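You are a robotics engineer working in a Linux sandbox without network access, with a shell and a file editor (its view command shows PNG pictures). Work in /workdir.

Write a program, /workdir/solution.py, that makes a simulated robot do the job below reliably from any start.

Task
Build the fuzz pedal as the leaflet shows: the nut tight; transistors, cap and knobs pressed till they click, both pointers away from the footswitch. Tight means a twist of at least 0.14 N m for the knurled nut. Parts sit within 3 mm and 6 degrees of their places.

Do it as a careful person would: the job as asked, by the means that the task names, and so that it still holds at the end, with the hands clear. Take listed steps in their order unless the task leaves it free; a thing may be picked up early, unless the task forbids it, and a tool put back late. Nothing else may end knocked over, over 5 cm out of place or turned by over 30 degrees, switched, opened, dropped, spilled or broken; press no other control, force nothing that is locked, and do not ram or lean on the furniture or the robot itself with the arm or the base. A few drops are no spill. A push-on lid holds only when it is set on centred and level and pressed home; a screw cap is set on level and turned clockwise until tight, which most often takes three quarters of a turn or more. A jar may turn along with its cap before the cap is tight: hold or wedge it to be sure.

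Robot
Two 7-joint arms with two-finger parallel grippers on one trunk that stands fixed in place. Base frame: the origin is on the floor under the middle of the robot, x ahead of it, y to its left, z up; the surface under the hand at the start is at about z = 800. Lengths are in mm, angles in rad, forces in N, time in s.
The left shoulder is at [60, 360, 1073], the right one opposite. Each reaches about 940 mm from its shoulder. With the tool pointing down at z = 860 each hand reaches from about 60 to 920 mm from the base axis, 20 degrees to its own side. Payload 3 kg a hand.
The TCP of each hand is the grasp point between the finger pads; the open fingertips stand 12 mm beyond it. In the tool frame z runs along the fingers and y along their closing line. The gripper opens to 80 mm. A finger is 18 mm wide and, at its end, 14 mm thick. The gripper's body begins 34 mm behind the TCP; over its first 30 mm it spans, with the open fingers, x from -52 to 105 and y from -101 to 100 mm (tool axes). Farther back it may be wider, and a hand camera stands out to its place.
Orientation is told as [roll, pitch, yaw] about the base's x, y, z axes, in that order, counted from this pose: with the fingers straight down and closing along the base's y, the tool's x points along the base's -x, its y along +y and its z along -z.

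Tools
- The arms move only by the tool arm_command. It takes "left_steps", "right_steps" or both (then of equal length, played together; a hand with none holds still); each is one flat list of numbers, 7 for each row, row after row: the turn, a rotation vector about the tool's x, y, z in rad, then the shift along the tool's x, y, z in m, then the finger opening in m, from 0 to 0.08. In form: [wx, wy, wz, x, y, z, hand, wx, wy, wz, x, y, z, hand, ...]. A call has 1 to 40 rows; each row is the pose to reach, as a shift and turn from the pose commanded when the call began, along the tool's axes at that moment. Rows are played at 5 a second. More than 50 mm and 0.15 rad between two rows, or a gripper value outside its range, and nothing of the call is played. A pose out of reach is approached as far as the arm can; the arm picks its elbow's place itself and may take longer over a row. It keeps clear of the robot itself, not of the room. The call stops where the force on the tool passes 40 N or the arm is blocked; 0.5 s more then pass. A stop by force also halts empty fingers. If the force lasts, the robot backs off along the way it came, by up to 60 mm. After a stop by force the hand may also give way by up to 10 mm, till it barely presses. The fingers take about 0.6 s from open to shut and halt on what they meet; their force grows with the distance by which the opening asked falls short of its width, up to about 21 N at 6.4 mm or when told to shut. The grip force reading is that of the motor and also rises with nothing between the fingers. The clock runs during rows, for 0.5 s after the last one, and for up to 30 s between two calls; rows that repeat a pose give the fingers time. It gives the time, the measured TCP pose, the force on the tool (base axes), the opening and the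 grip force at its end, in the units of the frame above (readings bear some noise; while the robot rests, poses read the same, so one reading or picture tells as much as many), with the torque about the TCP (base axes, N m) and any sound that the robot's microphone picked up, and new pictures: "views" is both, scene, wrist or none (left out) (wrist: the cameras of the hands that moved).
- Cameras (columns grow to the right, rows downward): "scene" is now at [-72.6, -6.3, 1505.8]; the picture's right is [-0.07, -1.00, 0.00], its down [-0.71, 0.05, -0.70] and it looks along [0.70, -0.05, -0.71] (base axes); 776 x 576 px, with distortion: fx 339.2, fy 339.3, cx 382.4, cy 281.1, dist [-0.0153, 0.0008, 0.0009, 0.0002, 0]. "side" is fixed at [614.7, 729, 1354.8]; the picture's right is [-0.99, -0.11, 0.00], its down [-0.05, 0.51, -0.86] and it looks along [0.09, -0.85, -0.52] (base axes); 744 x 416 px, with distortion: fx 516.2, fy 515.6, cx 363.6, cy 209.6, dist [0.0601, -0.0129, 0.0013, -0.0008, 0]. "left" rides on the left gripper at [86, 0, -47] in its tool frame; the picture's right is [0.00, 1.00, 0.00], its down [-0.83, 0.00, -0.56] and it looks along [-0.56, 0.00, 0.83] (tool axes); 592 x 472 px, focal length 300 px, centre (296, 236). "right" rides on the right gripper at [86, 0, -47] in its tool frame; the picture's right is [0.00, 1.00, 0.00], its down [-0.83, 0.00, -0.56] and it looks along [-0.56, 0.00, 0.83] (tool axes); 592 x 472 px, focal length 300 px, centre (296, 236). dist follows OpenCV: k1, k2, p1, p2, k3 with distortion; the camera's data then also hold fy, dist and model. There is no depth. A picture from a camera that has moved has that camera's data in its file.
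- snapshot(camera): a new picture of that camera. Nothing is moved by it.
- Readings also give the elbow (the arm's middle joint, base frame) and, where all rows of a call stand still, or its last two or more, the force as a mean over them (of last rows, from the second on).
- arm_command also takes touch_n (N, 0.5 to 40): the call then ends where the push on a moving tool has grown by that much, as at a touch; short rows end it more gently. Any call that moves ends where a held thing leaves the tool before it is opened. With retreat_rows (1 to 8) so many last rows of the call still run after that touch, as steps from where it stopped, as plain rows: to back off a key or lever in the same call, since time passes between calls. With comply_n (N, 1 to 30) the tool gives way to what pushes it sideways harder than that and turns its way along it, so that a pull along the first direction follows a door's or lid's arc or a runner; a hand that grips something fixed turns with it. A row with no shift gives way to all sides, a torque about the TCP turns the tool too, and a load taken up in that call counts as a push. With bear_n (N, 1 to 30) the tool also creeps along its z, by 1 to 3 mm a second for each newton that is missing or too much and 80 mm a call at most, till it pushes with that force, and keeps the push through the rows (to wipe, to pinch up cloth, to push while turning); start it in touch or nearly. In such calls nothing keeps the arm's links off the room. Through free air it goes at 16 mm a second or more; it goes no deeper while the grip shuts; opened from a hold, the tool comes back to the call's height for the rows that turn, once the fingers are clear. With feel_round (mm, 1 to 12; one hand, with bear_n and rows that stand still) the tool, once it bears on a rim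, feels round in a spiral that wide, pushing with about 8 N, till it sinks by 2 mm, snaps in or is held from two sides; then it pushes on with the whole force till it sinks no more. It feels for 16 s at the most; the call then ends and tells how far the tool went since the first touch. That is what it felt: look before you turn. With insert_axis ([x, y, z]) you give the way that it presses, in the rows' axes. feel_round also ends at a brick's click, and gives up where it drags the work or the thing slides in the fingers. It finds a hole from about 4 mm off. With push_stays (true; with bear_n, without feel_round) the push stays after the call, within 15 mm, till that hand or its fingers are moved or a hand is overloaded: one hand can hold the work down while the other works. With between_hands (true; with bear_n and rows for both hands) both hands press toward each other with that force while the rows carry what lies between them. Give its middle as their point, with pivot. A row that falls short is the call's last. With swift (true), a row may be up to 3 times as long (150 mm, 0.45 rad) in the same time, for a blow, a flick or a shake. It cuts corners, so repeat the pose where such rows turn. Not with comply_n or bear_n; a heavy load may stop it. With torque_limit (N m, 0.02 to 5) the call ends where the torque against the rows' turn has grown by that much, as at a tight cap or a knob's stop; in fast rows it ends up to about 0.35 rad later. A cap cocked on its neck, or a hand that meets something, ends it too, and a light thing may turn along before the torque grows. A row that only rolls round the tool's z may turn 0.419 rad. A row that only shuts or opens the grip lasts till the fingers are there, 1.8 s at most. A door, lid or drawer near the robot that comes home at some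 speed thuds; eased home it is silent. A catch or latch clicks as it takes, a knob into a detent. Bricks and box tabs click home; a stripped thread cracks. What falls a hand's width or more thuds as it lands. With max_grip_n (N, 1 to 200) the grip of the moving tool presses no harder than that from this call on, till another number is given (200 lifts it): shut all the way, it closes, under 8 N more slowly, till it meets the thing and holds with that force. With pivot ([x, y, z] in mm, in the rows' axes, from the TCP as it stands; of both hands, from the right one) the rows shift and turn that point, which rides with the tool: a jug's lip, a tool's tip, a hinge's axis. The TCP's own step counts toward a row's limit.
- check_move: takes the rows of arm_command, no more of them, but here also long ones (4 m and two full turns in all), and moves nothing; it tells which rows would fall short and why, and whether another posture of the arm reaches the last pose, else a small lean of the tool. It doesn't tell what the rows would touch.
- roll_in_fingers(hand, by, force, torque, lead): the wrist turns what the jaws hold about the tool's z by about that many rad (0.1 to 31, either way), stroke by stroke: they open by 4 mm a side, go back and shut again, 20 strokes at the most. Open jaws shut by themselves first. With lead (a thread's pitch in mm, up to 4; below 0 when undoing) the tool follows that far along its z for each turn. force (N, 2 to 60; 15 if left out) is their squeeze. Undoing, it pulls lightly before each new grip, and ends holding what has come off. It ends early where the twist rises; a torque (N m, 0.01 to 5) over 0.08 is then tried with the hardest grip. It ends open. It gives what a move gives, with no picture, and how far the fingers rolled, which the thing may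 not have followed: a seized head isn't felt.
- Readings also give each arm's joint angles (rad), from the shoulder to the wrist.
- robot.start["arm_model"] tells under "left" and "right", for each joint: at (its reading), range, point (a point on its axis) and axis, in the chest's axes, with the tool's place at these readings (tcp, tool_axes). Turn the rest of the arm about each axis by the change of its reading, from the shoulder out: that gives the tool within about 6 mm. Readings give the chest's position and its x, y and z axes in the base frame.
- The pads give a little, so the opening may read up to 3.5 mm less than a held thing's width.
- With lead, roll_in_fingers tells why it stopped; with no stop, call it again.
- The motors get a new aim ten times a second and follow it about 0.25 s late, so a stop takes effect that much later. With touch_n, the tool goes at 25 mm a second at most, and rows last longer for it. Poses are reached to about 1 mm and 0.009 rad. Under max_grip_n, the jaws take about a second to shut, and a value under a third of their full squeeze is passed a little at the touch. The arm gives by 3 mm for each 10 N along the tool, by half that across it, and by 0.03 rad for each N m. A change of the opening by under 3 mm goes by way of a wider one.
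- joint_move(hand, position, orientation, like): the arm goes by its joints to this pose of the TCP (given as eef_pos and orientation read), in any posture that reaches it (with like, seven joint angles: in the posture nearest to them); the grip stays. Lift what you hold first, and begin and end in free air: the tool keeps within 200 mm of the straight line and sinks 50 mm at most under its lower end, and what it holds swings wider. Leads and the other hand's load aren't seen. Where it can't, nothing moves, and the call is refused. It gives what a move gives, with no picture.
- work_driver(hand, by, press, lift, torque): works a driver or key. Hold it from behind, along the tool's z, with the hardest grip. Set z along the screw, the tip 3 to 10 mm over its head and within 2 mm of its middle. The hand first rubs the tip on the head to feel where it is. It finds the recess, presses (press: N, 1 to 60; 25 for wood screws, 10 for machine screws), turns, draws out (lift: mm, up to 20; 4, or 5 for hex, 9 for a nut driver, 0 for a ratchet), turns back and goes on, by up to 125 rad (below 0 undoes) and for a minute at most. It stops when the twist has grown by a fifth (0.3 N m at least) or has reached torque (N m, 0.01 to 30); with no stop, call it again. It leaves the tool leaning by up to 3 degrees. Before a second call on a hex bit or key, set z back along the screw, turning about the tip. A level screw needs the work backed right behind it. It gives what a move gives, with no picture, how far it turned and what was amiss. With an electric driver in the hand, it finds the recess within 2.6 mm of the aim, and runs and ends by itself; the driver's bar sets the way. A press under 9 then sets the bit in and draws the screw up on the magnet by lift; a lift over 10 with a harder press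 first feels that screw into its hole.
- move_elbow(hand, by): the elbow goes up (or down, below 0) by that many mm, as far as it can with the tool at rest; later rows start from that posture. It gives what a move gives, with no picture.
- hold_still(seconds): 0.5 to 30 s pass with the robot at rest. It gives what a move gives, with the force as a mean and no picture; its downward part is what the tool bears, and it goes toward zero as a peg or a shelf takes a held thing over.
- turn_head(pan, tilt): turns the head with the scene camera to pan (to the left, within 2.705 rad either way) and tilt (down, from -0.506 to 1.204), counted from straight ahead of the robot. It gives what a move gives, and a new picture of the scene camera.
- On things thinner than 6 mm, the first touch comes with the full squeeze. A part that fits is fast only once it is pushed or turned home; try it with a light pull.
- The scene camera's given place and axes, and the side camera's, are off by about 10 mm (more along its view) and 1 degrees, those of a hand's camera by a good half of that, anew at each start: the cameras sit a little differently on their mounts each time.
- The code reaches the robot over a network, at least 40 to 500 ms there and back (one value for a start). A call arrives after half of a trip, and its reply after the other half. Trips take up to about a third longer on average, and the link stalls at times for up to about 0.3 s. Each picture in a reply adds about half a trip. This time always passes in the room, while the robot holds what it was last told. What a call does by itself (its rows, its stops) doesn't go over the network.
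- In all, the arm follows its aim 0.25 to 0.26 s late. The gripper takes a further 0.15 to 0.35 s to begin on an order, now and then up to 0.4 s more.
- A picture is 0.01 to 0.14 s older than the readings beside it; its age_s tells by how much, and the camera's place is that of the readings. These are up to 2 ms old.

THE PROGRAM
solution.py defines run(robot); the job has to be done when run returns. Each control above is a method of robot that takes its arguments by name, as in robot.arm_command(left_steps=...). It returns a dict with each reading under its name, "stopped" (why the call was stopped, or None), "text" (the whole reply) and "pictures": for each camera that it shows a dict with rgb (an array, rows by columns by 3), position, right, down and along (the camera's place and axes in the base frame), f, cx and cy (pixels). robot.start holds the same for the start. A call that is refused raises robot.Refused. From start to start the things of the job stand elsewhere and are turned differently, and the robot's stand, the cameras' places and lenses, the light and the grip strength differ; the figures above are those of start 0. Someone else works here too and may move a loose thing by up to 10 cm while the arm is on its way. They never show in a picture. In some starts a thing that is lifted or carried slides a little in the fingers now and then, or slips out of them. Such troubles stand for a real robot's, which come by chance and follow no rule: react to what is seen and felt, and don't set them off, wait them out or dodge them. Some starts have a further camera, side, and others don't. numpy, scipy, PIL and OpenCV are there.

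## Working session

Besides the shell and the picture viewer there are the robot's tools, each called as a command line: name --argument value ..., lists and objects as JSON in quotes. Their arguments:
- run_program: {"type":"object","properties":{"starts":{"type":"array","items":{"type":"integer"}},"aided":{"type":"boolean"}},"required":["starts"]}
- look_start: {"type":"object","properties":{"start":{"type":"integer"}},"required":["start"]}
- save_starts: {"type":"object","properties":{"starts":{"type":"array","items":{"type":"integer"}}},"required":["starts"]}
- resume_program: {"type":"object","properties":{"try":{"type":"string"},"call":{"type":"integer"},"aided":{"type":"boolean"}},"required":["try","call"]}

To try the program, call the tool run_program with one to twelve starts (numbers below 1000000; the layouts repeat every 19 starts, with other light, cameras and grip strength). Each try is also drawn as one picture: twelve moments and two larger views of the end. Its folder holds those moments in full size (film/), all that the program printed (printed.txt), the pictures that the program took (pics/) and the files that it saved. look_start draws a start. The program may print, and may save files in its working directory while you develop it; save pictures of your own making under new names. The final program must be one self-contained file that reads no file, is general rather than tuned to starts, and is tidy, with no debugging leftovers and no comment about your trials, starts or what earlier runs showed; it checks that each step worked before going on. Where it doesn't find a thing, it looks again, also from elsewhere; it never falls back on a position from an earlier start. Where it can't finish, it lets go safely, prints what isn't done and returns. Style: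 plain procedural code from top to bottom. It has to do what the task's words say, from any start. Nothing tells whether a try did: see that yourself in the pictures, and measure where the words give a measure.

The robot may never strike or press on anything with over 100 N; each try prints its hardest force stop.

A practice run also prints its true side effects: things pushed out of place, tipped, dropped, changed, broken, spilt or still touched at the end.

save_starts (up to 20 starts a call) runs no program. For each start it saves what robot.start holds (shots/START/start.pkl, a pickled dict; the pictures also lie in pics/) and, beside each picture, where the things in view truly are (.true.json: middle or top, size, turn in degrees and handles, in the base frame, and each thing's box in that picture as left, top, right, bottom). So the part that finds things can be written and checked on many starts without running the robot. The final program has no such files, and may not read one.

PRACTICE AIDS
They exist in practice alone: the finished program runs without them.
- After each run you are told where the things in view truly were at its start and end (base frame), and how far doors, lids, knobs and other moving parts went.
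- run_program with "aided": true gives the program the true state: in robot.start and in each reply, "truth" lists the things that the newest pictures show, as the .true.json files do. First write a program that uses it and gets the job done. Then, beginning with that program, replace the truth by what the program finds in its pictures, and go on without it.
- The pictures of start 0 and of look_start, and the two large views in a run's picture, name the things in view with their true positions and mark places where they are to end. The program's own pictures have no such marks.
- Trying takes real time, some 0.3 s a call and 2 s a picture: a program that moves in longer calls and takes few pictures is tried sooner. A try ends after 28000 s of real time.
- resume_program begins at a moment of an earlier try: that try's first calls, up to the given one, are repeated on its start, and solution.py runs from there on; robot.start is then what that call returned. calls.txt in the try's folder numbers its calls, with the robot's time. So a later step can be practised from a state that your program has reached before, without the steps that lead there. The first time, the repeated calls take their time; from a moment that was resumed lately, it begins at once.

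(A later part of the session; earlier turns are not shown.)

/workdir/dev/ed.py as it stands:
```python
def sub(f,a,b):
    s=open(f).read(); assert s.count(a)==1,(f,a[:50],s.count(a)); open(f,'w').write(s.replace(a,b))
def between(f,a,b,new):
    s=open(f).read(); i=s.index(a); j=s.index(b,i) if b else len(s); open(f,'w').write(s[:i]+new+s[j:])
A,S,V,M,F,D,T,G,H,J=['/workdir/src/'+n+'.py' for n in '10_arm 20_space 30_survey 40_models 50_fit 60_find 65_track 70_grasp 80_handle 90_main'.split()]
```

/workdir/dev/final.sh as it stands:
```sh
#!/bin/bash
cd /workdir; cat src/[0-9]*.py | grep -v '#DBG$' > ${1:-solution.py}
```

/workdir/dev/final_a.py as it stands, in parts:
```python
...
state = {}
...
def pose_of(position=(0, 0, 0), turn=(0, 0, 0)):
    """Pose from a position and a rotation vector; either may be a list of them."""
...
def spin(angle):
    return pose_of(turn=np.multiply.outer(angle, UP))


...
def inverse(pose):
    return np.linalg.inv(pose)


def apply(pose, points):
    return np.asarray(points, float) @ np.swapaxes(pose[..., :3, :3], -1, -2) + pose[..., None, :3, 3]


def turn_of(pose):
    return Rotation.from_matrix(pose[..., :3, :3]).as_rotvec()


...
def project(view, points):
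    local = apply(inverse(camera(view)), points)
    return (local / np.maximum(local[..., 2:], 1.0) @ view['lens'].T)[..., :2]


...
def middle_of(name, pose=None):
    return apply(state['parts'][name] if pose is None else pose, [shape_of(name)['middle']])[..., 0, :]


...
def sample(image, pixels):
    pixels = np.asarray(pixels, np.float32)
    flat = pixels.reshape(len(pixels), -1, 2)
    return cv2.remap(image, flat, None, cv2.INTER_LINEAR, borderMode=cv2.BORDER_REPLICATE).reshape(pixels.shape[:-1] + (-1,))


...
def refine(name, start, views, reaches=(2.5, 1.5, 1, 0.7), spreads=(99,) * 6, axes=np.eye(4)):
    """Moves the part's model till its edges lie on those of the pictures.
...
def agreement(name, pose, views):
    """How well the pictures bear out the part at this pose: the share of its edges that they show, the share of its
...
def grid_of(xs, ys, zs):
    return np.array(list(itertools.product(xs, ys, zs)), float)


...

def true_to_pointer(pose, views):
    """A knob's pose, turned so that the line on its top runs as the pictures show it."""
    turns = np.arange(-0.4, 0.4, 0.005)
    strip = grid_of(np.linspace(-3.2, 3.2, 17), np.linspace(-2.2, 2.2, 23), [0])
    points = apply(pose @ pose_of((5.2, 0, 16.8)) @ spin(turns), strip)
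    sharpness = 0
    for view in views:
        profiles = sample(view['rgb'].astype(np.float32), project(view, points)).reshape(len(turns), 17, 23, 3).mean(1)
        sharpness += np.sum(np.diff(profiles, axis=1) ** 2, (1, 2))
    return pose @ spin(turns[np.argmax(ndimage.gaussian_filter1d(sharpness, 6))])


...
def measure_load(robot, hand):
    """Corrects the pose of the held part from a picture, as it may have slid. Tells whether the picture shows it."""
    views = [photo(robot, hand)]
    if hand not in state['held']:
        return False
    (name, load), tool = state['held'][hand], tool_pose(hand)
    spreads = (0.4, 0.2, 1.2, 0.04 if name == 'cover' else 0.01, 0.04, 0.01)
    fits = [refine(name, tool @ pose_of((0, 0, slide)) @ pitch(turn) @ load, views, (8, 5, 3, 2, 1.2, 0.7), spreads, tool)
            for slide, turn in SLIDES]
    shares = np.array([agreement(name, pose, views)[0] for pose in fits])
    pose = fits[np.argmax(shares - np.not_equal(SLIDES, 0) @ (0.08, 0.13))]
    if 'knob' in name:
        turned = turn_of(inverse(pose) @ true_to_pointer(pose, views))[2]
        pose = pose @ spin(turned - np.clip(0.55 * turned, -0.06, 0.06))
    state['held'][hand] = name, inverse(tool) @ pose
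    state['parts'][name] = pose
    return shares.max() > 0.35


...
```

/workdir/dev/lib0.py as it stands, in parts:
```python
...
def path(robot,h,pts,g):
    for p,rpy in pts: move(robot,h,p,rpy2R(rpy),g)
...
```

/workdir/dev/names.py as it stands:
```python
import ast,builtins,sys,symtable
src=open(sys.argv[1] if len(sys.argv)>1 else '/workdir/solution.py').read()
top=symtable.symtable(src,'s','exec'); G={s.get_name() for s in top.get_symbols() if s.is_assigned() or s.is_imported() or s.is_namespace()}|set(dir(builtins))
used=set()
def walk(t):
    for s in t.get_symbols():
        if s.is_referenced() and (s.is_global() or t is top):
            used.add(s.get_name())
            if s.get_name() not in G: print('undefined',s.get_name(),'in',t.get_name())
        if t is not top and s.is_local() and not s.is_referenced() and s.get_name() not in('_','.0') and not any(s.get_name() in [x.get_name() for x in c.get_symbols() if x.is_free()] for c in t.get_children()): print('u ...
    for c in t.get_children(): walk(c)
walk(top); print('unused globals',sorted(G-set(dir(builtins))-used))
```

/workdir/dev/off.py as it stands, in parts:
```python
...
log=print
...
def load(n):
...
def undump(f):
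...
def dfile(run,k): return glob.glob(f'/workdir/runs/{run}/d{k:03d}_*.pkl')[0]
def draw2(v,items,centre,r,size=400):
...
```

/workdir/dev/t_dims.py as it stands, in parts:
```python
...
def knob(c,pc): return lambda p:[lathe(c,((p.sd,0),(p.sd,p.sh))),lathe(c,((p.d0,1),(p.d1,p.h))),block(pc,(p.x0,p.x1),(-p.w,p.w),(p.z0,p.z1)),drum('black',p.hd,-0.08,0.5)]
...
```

View /workdir/dev/m.png

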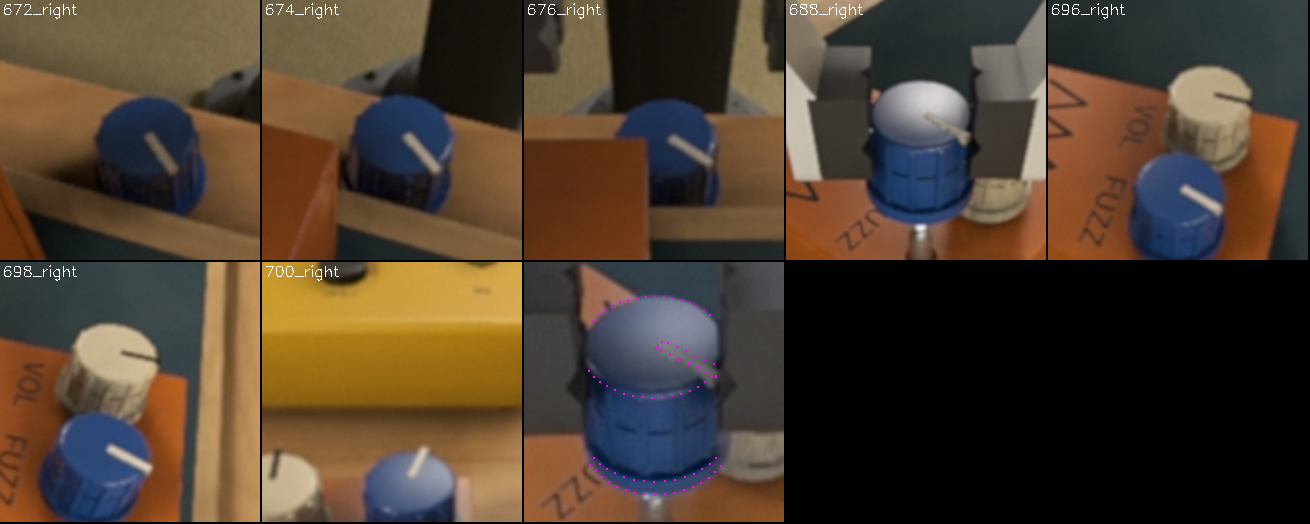

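```bash
cd /workdir && cat > dev/t_392b.py <<'E'
exec(open('/workdir/dev/off.py').read())
import gzip
np.set_printoptions(suppress=True,precision=1,linewidth=200)
turns = np.arange(-0.4, 0.4, 0.005)
def curves(pose,view):
    strip = grid_of(np.linspace(-3.2, 3.2, 17), np.linspace(-2.2, 2.2, 23), [0])
    points = apply(pose @ pose_of((5.2, 0, 16.8)) @ spin(turns), strip)
    p = sample(view['rgb'].astype(np.float32), project(view, points)).reshape(len(turns), 17, 23, 3).mean(1)
    g=np.diff(p,axis=1)
    return [ndimage.gaussian_filter1d(s,6) for s in (np.sum(g**2,(1,2)), g.var(1).sum(1), np.sum(np.diff(p,2,axis=1)**2,(1,2)))]
def est(pose,v): return np.degrees([turns[c.argmax()] for c in curves(pose,v)])
d=undump(dfile('047_start335',70)); v0=d['views'][0]; print('335 want -5.6',est(d['pose'],v0))
v=dict(v0); v['rgb']=cv2.imread('runs/051_start392/pics/688_right.png')[:,:,::-1].copy()
fits=[refine('blue knob',pose_of(s)@d['pose'],[v],(8,5,3,2,1.2,0.7),(3,3,3,.04,.04,.001)) for s in ((0,0,0),(1.5,0,0),(-1.5,0,0),(0,1.5,0),(0,-1.5,0))]
p=max(fits,key=lambda p:agreement('blue knob',p,[v])[0])@spin(np.radians(-5.6)); print('392 want about 0',est(p,v),agreement('blue knob',p,[v])[0])
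def nums(s): return [float(x) for x in re.findall(r'-?\d+\.?\d*(?:e-?\d+)?',s)]
E=[];N=[];LO=[]
for dd in sorted(glob.glob('runs/039*')+glob.glob('runs/04[0-7]*')):
    if not os.path.exists(dd+'/log.txt'): continue
    L=open(dd+'/log.txt').read().split('\n')
    for nm in ('cream','blue'):
      for f in sorted(glob.glob(dd+f'/*held_{nm}knob.pkl'))[-1:]:
        k=int(os.path.basename(f)[1:4]); i=next(i for i,l in enumerate(L) if f'dump {k} held' in l)
        fin=next((l for l in L[i:] if ' inspect ' in l and 'knob' in l),None)
        if not fin: continue
        d=pickle.load(gzip.open(f,'rb')); state['correction']=d['state']['correction']; v=d['views'][0]; v['rgb']=cv2.imdecode(v['jpg'],1)[:,:,::-1]
        E.append(est(d['pose'],v)-nums(re.findall(r'\[[^\]]*\]',fin)[1])[2]); N.append(dd[5:]+nm)
E=np.array(E); print(len(E),'mean',E.mean(0),'std',E.std(0).round(2).tolist(),'max',np.abs(E).max(0))
for e,n in zip(E,N):
    if np.abs(e[:2]).max()>3.3 or abs(e[0]-e[1])>1.5: print(n,e)
E
OMP_NUM_THREADS=1 timeout 80 python3 dev/t_392b.py
```

```text
335 want -5.6 [ 0.  -2.3 -2.6]
392 want about 0 [-9.2 -9.5  6. ] 0.6498431120994482
122 mean [-0. -0.  0.] std [1.76, 1.76, 2.96] max [ 5.8  6.6 16.7]
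039_start231blue [4.  4.  3.4]
039_start244cream [-4.7 -4.7 -5. ]
040_start229blue [4.1 4.1 2.1]
040_start232blue [-4.6 -4.6 -4.6]
040_start254blue [5.8 6.6 7.5]
041_start261blue [4.  4.  2.8]
041_start265blue [-4.6 -4.6 -4.9]
047_start335blue [5.6 3.3 3. ]
```

```bash
cd /workdir && python3 - <<'E'
s=open('dev/t_392b.py').read()
s=s.replace("g.var(1).sum(1), np.sum(np.diff(p,2,axis=1)**2,(1,2)))","np.sum((g@[1,0,-1])**2,1), (g@[1,0,-1]).var(1))")
s=s.replace("for nm in ('cream','blue')","for nm in ('blue',)")
s=s.replace("def nums","[print(c[::10]/c.max()*10) for c in curves(p,v)]\ntile([draw2(v,[('blue knob',p@spin(np.radians(e)))],middle_of('blue knob',p),16,400) for e in est(p,v)[:2]]+[draw2(v,[],middle_of('blue knob',p),16,400)],3)\ndef nums")
open('dev/t_392c.py','w').write(s)
E
OMP_NUM_THREADS=1 timeout 80 python3 dev/t_392c.py
```

```text
335 want -5.6 [ 0.  -2.6 -2.6]
392 want about 0 [-9.2  1.1  1.1] 0.6498431120994482
[ 6.6  7.2  8.3  9.2  9.8 10.   9.6  9.   8.5  8.4  8.5  8.4  8.   7.4  6.9  6.6]
[ 2.8  3.4  4.4  5.5  6.7  7.9  8.9  9.6 10.   9.9  9.5  8.8  7.9  6.8  5.7  4.7]
[ 2.6  3.1  4.2  5.4  6.7  7.9  8.9  9.6 10.   9.9  9.5  8.8  7.9  6.8  5.6  4.6]
61 mean [0.2 0.6 0.6] std [2.07, 4.25, 4.47] max [ 5.8 16.8 16.8]
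039_start228blue [-0.4  2.2  2.2]
039_start231blue [4. 4. 4.]
039_start236blue [2.8 6.8 7.1]
039_start239blue [-1.1 -3.1 -2.5]
039_start243blue [-1.1 -4.5 -5.4]
039_start246blue [-2.2  4.1  4.4]
040_start229blue [  4.1 -14.8 -15.1]
040_start232blue [-4.6 -3.1 -2.9]
040_start235blue [ 0.5 -4.4 -5.2]
040_start241blue [0.1 1.8 1.8]
040_start245blue [-2.5 -0.5 -1.1]
040_start254blue [5.8 0.9 0.9]
040_start258blue [0.3 6.9 6.9]
041_start261blue [4.  5.1 5.1]
041_start264blue [ 1.5 -1.1 -1.4]
041_start265blue [-4.6  4.3  5.4]
041_start273blue [-0.6 -7.2 -8.3]
043_start310blue [1.  5.6 7.1]
043_start344blue [-2.4  0.8  0.8]
046_start315blue [-0.7 16.8 16.8]
046_start323blue [ 1.5 -1.1 -1.3]
046_start324blue [ 1.3 -8.2 -9.9]
046_start327blue [-2.8  6.9  6.6]
046_start341blue [-3.   9.6 10.2]
047_start332blue [-1.7  2.6  2.6]
047_start335blue [5.6 3.  3. ]
```

View /workdir/dev/m.png

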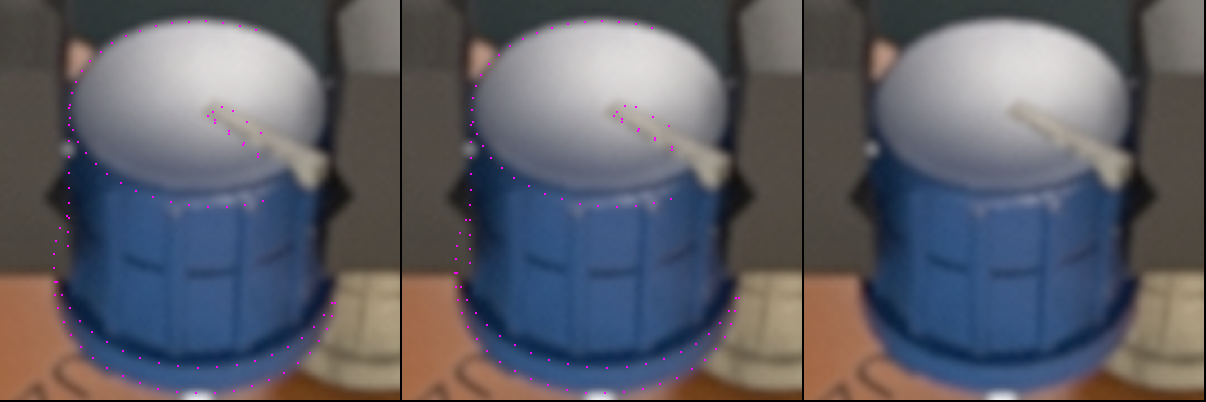

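```bash
cd /workdir && cat > /tmp/e.py <<'E'
exec(open('/workdir/dev/ed.py').read())
sub(D,'''def true_to_pointer(pose, views):
    """A knob's pose, turned so that the line on its top runs as the pictures show it."""''','''def true_to_pointer(pose, views, contrast=1):
    """A knob's pose, turned so that the line on its top runs as the pictures show it, if they do with this contrast."""''')
sub(D,"    return pose @ spin(turns[np.argmax(ndimage.gaussian_filter1d(sharpness, 6))])","""    sharpness = ndimage.gaussian_filter1d(sharpness, 6)
    return pose @ spin(turns[np.argmax(sharpness)]) if sharpness.max() >= contrast * sharpness.min() else pose""")
sub(H,"inverse(pose) @ true_to_pointer(pose, views))","inverse(pose) @ true_to_pointer(pose, views, 2.6))")
E
python3 /tmp/e.py && dev/final.sh && diff solution.py dev/final_a.py; python3 dev/names.py solution.py | grep undefined; python3 -c "
exec(open('/workdir/dev/off.py').read())
d=undump(dfile('047_start335',70)); p=d['pose']@spin(-0.1)
print([round(float(turn_of(inverse(p)@true_to_pointer(p,d['views'],c))[2]),3) for c in (1,2.6)])"; cp solution.py dev/final_b.py
```

```text
1064,1065c1064,1065
< def true_to_pointer(pose, views, contrast=1):
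<     """A knob's pose, turned so that the line on its top runs as the pictures show it, if they do with this contrast."""
---
> def true_to_pointer(pose, views):
>     """A knob's pose, turned so that the line on its top runs as the pictures show it."""
1073,1074c1073
<     sharpness = ndimage.gaussian_filter1d(sharpness, 6)
<     return pose @ spin(turns[np.argmax(sharpness)]) if sharpness.max() >= contrast * sharpness.min() else pose
---
>     return pose @ spin(turns[np.argmax(ndimage.gaussian_filter1d(sharpness, 6))])
1703c1702
<         turned = turn_of(inverse(pose) @ true_to_pointer(pose, views, 2.6))[2]
---
>         turned = turn_of(inverse(pose) @ true_to_pointer(pose, views))[2]
[0.105, 0.0]
```

run_program --starts '[408,409,410,411]'

```text
start 408: the program ran to its end; ended at 1221 s after 694 calls; force stops 0; side effects: none; picture: runs/052_start408/film.png
truly, at the start (base frame, mm): fuzz circuit board middle [759.0, -100.0, 840.0], turned -90.0 degrees; nine volt battery middle [829.0, -117.0, 819.0], turned -88.0 degrees; pedal cover middle [669.0, 164.0, 829.0], turned -26.0 degrees; germanium transistor middle [661.0, -235.0, 820.0], turned -99.0 degrees; germanium transistor middle [636.0, -133.0, 820.0], turned -150.0 degrees; knurled nut middle [851.0, 128.0, 805.0], turned 38.0 degrees; footswitch cap middle [810.0, -176.0, 818.0], turned -153.0 degrees; pointer knob middle [603.0, -23.0, 808.0], turned -160.0 degrees; pointer knob middle [837.0, 241.0, 808.0], turned -133.0 degrees; pedal base middle [715.0, 0.0, 846.0], turned -90.0 degrees; pedal work board middle [715.0, 0.0, 810.0], turned -90.0 degrees; fuzz pedal leaflet middle [715.0, -485.0, 933.0], turned -90.0 degrees
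truly, at the end (base frame, mm): fuzz circuit board middle [748.0, -1.0, 846.0], turned -91.0 degrees; nine volt battery middle [686.0, 0.0, 828.0], turned -91.0 degrees; pedal cover middle [715.0, 0.0, 837.0], turned -91.0 degrees; germanium transistor middle [732.0, -14.0, 838.0], turned -3.0 degrees; germanium transistor middle [732.0, 14.0, 837.0], turned -71.0 degrees; knurled nut middle [655.0, 1.0, 859.0], turned -65.0 degrees; footswitch cap middle [655.0, 1.0, 878.0], turned -113.0 degrees; pointer knob middle [769.0, 14.0, 864.0], turned -91.0 degrees; pointer knob middle [769.0, -15.0, 864.0], turned -91.0 degrees
truly, parts that move: cable tester test button slides from 0 (shut) to 3 (open) mm: -0 at the start, -0 to -0 on the way, -0 at the end; cable tester out socket turns from 0 (shut) to 30 (open) degrees: 0 at the start, 0 to 0 on the way, 0 at the end; cable tester in socket turns from 0 (shut) to 30 (open) degrees: 0 at the start, 0 to 0 on the way, 0 at the end
The pedal is built.

start 409: the program ran to its end; ended at 1183 s after 688 calls; force stops 0; side effects: none; picture: runs/052_start409/film.png
truly, at the start (base frame, mm): fuzz circuit board middle [759.0, -200.0, 840.0], turned -90.0 degrees; nine volt battery middle [610.0, -282.0, 819.0], turned 170.0 degrees; pedal cover middle [673.0, 80.0, 829.0], turned -83.0 degrees; germanium transistor middle [835.0, -179.0, 808.0], turned -71.0 degrees; germanium transistor middle [730.0, -311.0, 820.0], turned -176.0 degrees; knurled nut middle [850.0, -72.0, 805.0], turned -73.0 degrees; footswitch cap middle [592.0, -177.0, 806.0], turned -160.0 degrees; pointer knob middle [828.0, 39.0, 814.0], turned 44.0 degrees; pointer knob middle [783.0, 157.0, 820.0], turned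 53.0 degrees; fuzz pedal leaflet middle [715.0, -585.0, 933.0], turned -90.0 degrees; pedal base middle [715.0, -100.0, 846.0], turned -90.0 degrees; jack plug middle [868.0, -360.0, 807.0], turned -90.0 degrees; jack plug middle [868.0, -400.0, 807.0], turned -90.0 degrees; pedal work board middle [715.0, -100.0, 810.0], turned -90.0 degrees; jack plug middle [868.0, -265.0, 807.0], turned -90.0 degrees
truly, at the end (base frame, mm): fuzz circuit board middle [746.0, -98.0, 846.0], turned -90.0 degrees; pedal cover middle [713.0, -99.0, 837.0], turned -90.0 degrees; germanium transistor middle [731.0, -112.0, 837.0], turned 168.0 degrees; germanium transistor middle [731.0, -84.0, 837.0], turned -10.0 degrees; knurled nut middle [654.0, -99.0, 859.0], turned 11.0 degrees; footswitch cap middle [654.0, -99.0, 878.0], turned -4.0 degrees; pointer knob middle [768.0, -84.0, 864.0], turned -89.0 degrees; pointer knob middle [768.0, -113.0, 864.0], turned -90.0 degrees
truly, parts that move: cable tester out socket turns from 0 (shut) to 30 (open) degrees: 0 at the start, 0 to 0 on the way, 0 at the end; cable tester test button slides from 0 (shut) to 3 (open) mm: -0 at the start, -0 to -0 on the way, -0 at the end; cable tester in socket turns from 0 (shut) to 30 (open) degrees: 0 at the start, 0 to 0 on the way, 0 at the end
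The pedal is built.

start 410: the program ran to its end; ended at 1404 s after 822 calls; force stops 0; side effects: none; picture: runs/052_start410/film.png
truly, at the start (base frame, mm): fuzz circuit board middle [659.0, -150.0, 840.0], turned -90.0 degrees; nine volt battery middle [588.0, -279.0, 820.0], turned 163.0 degrees; pedal cover middle [574.0, 53.0, 829.0], turned 110.0 degrees; germanium transistor middle [495.0, -92.0, 808.0], turned 33.0 degrees; germanium transistor middle [759.0, 21.0, 808.0], turned 75.0 degrees; knurled nut middle [579.0, -136.0, 817.0], turned 166.0 degrees; footswitch cap middle [749.0, -130.0, 806.0], turned 164.0 degrees; pointer knob middle [502.0, 183.0, 813.0], turned 162.0 degrees; pointer knob middle [728.0, 198.0, 808.0], turned 63.0 degrees; pedal base middle [615.0, -50.0, 846.0], turned -90.0 degrees; pedal work board middle [615.0, -50.0, 810.0], turned -90.0 degrees; soldering iron middle [865.0, 270.0, 848.0], turned -90.0 degrees; jack plug middle [768.0, -215.0, 807.0], turned -90.0 degrees; jack plug middle [768.0, -175.0, 807.0], turned -90.0 degrees; hook-up wire middle [760.0, 138.0, 802.0], turned -90.0 degrees; jack plug middle [768.0, -310.0, 807.0], turned -90.0 degrees
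truly, at the end (base frame, mm): fuzz circuit board middle [648.0, -51.0, 846.0], turned -89.0 degrees; nine volt battery middle [588.0, -52.0, 828.0], turned -89.0 degrees; pedal cover middle [615.0, -52.0, 837.0], turned -89.0 degrees; germanium transistor middle [633.0, -65.0, 838.0], turned 89.0 degrees; germanium transistor middle [633.0, -38.0, 838.0], turned -54.0 degrees; knurled nut middle [555.0, -52.0, 859.0], turned -94.0 degrees; footswitch cap middle [555.0, -52.0, 878.0], turned -124.0 degrees; pointer knob middle [670.0, -37.0, 864.0], turned -88.0 degrees; pointer knob middle [670.0, -66.0, 864.0], turned -88.0 degrees; fuzz pedal leaflet middle [615.0, -535.0, 933.0], turned -90.0 degrees
truly, parts that move: cable tester out socket turns from 0 (shut) to 30 (open) degrees: 0 at the start, 0 to 0 on the way, 0 at the end; cable tester test button slides from 0 (shut) to 3 (open) mm: -0 at the start, -0 to -0 on the way, -0 at the end; cable tester in socket turns from 0 (shut) to 30 (open) degrees: 0 at the start, 0 to 0 on the way, 0 at the end
The pedal is built.

start 411: the program ran to its end; ended at 1063 s after 645 calls; force stops 0; side effects: none; picture: runs/052_start411/film.png
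truly, at the start (base frame, mm): fuzz circuit board middle [760.0, -150.0, 840.0], turned -90.0 degrees; nine volt battery middle [589.0, -162.0, 813.0], turned -107.0 degrees; pedal cover middle [715.0, 55.0, 829.0], turned -90.0 degrees; germanium transistor middle [846.0, 34.0, 808.0], turned 65.0 degrees; germanium transistor middle [847.0, -268.0, 808.0], turned -2.0 degrees; knurled nut middle [844.0, -106.0, 805.0], turned 109.0 degrees; footswitch cap middle [598.0, -277.0, 806.0], turned 31.0 degrees; pointer knob middle [597.0, 137.0, 808.0], turned -28.0 degrees; pointer knob middle [603.0, -15.0, 808.0], turned -40.0 degrees; pedal base middle [715.0, -50.0, 846.0], turned -90.0 degrees; pedal work board middle [715.0, -50.0, 810.0], turned -90.0 degrees; hook-up wire middle [860.0, 138.0, 802.0], turned -90.0 degrees; cable tester out socket middle [922.0, 20.0, 841.0], turned to 0.0 degrees (shut 0.0, open 30.0); pedal circuit board middle [915.0, 140.0, 810.0], turned -90.0 degrees; soldering iron middle [964.0, 270.0, 848.0], turned -90.0 degrees; cable tester test button middle [912.0, -30.0, 842.0], slid to -0.0 (shut 0.0, open 3.0)
truly, at the end (base frame, mm): fuzz circuit board middle [744.0, -50.0, 846.0], turned -88.0 degrees; nine volt battery middle [684.0, -50.0, 828.0], turned -90.0 degrees; pedal cover middle [712.0, -50.0, 837.0], turned -90.0 degrees; knurled nut middle [652.0, -50.0, 859.0], turned 114.0 degrees; footswitch cap middle [652.0, -51.0, 880.0], turned 111.0 degrees; pointer knob middle [765.0, -35.0, 864.0], turned -90.0 degrees; pointer knob middle [766.0, -64.0, 864.0], turned -88.0 degrees
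truly, parts that move: cable tester out socket turns from 0 (shut) to 30 (open) degrees: 0 at the start, 0 to 0 on the way, 0 at the end; cable tester test button slides from 0 (shut) to 3 (open) mm: -0 at the start, -0 to -0 on the way, -0 at the end; cable tester in socket turns from 0 (shut) to 30 (open) degrees: 0 at the start, 0 to 0 on the way, 0 at the end
The pedal is built.
```

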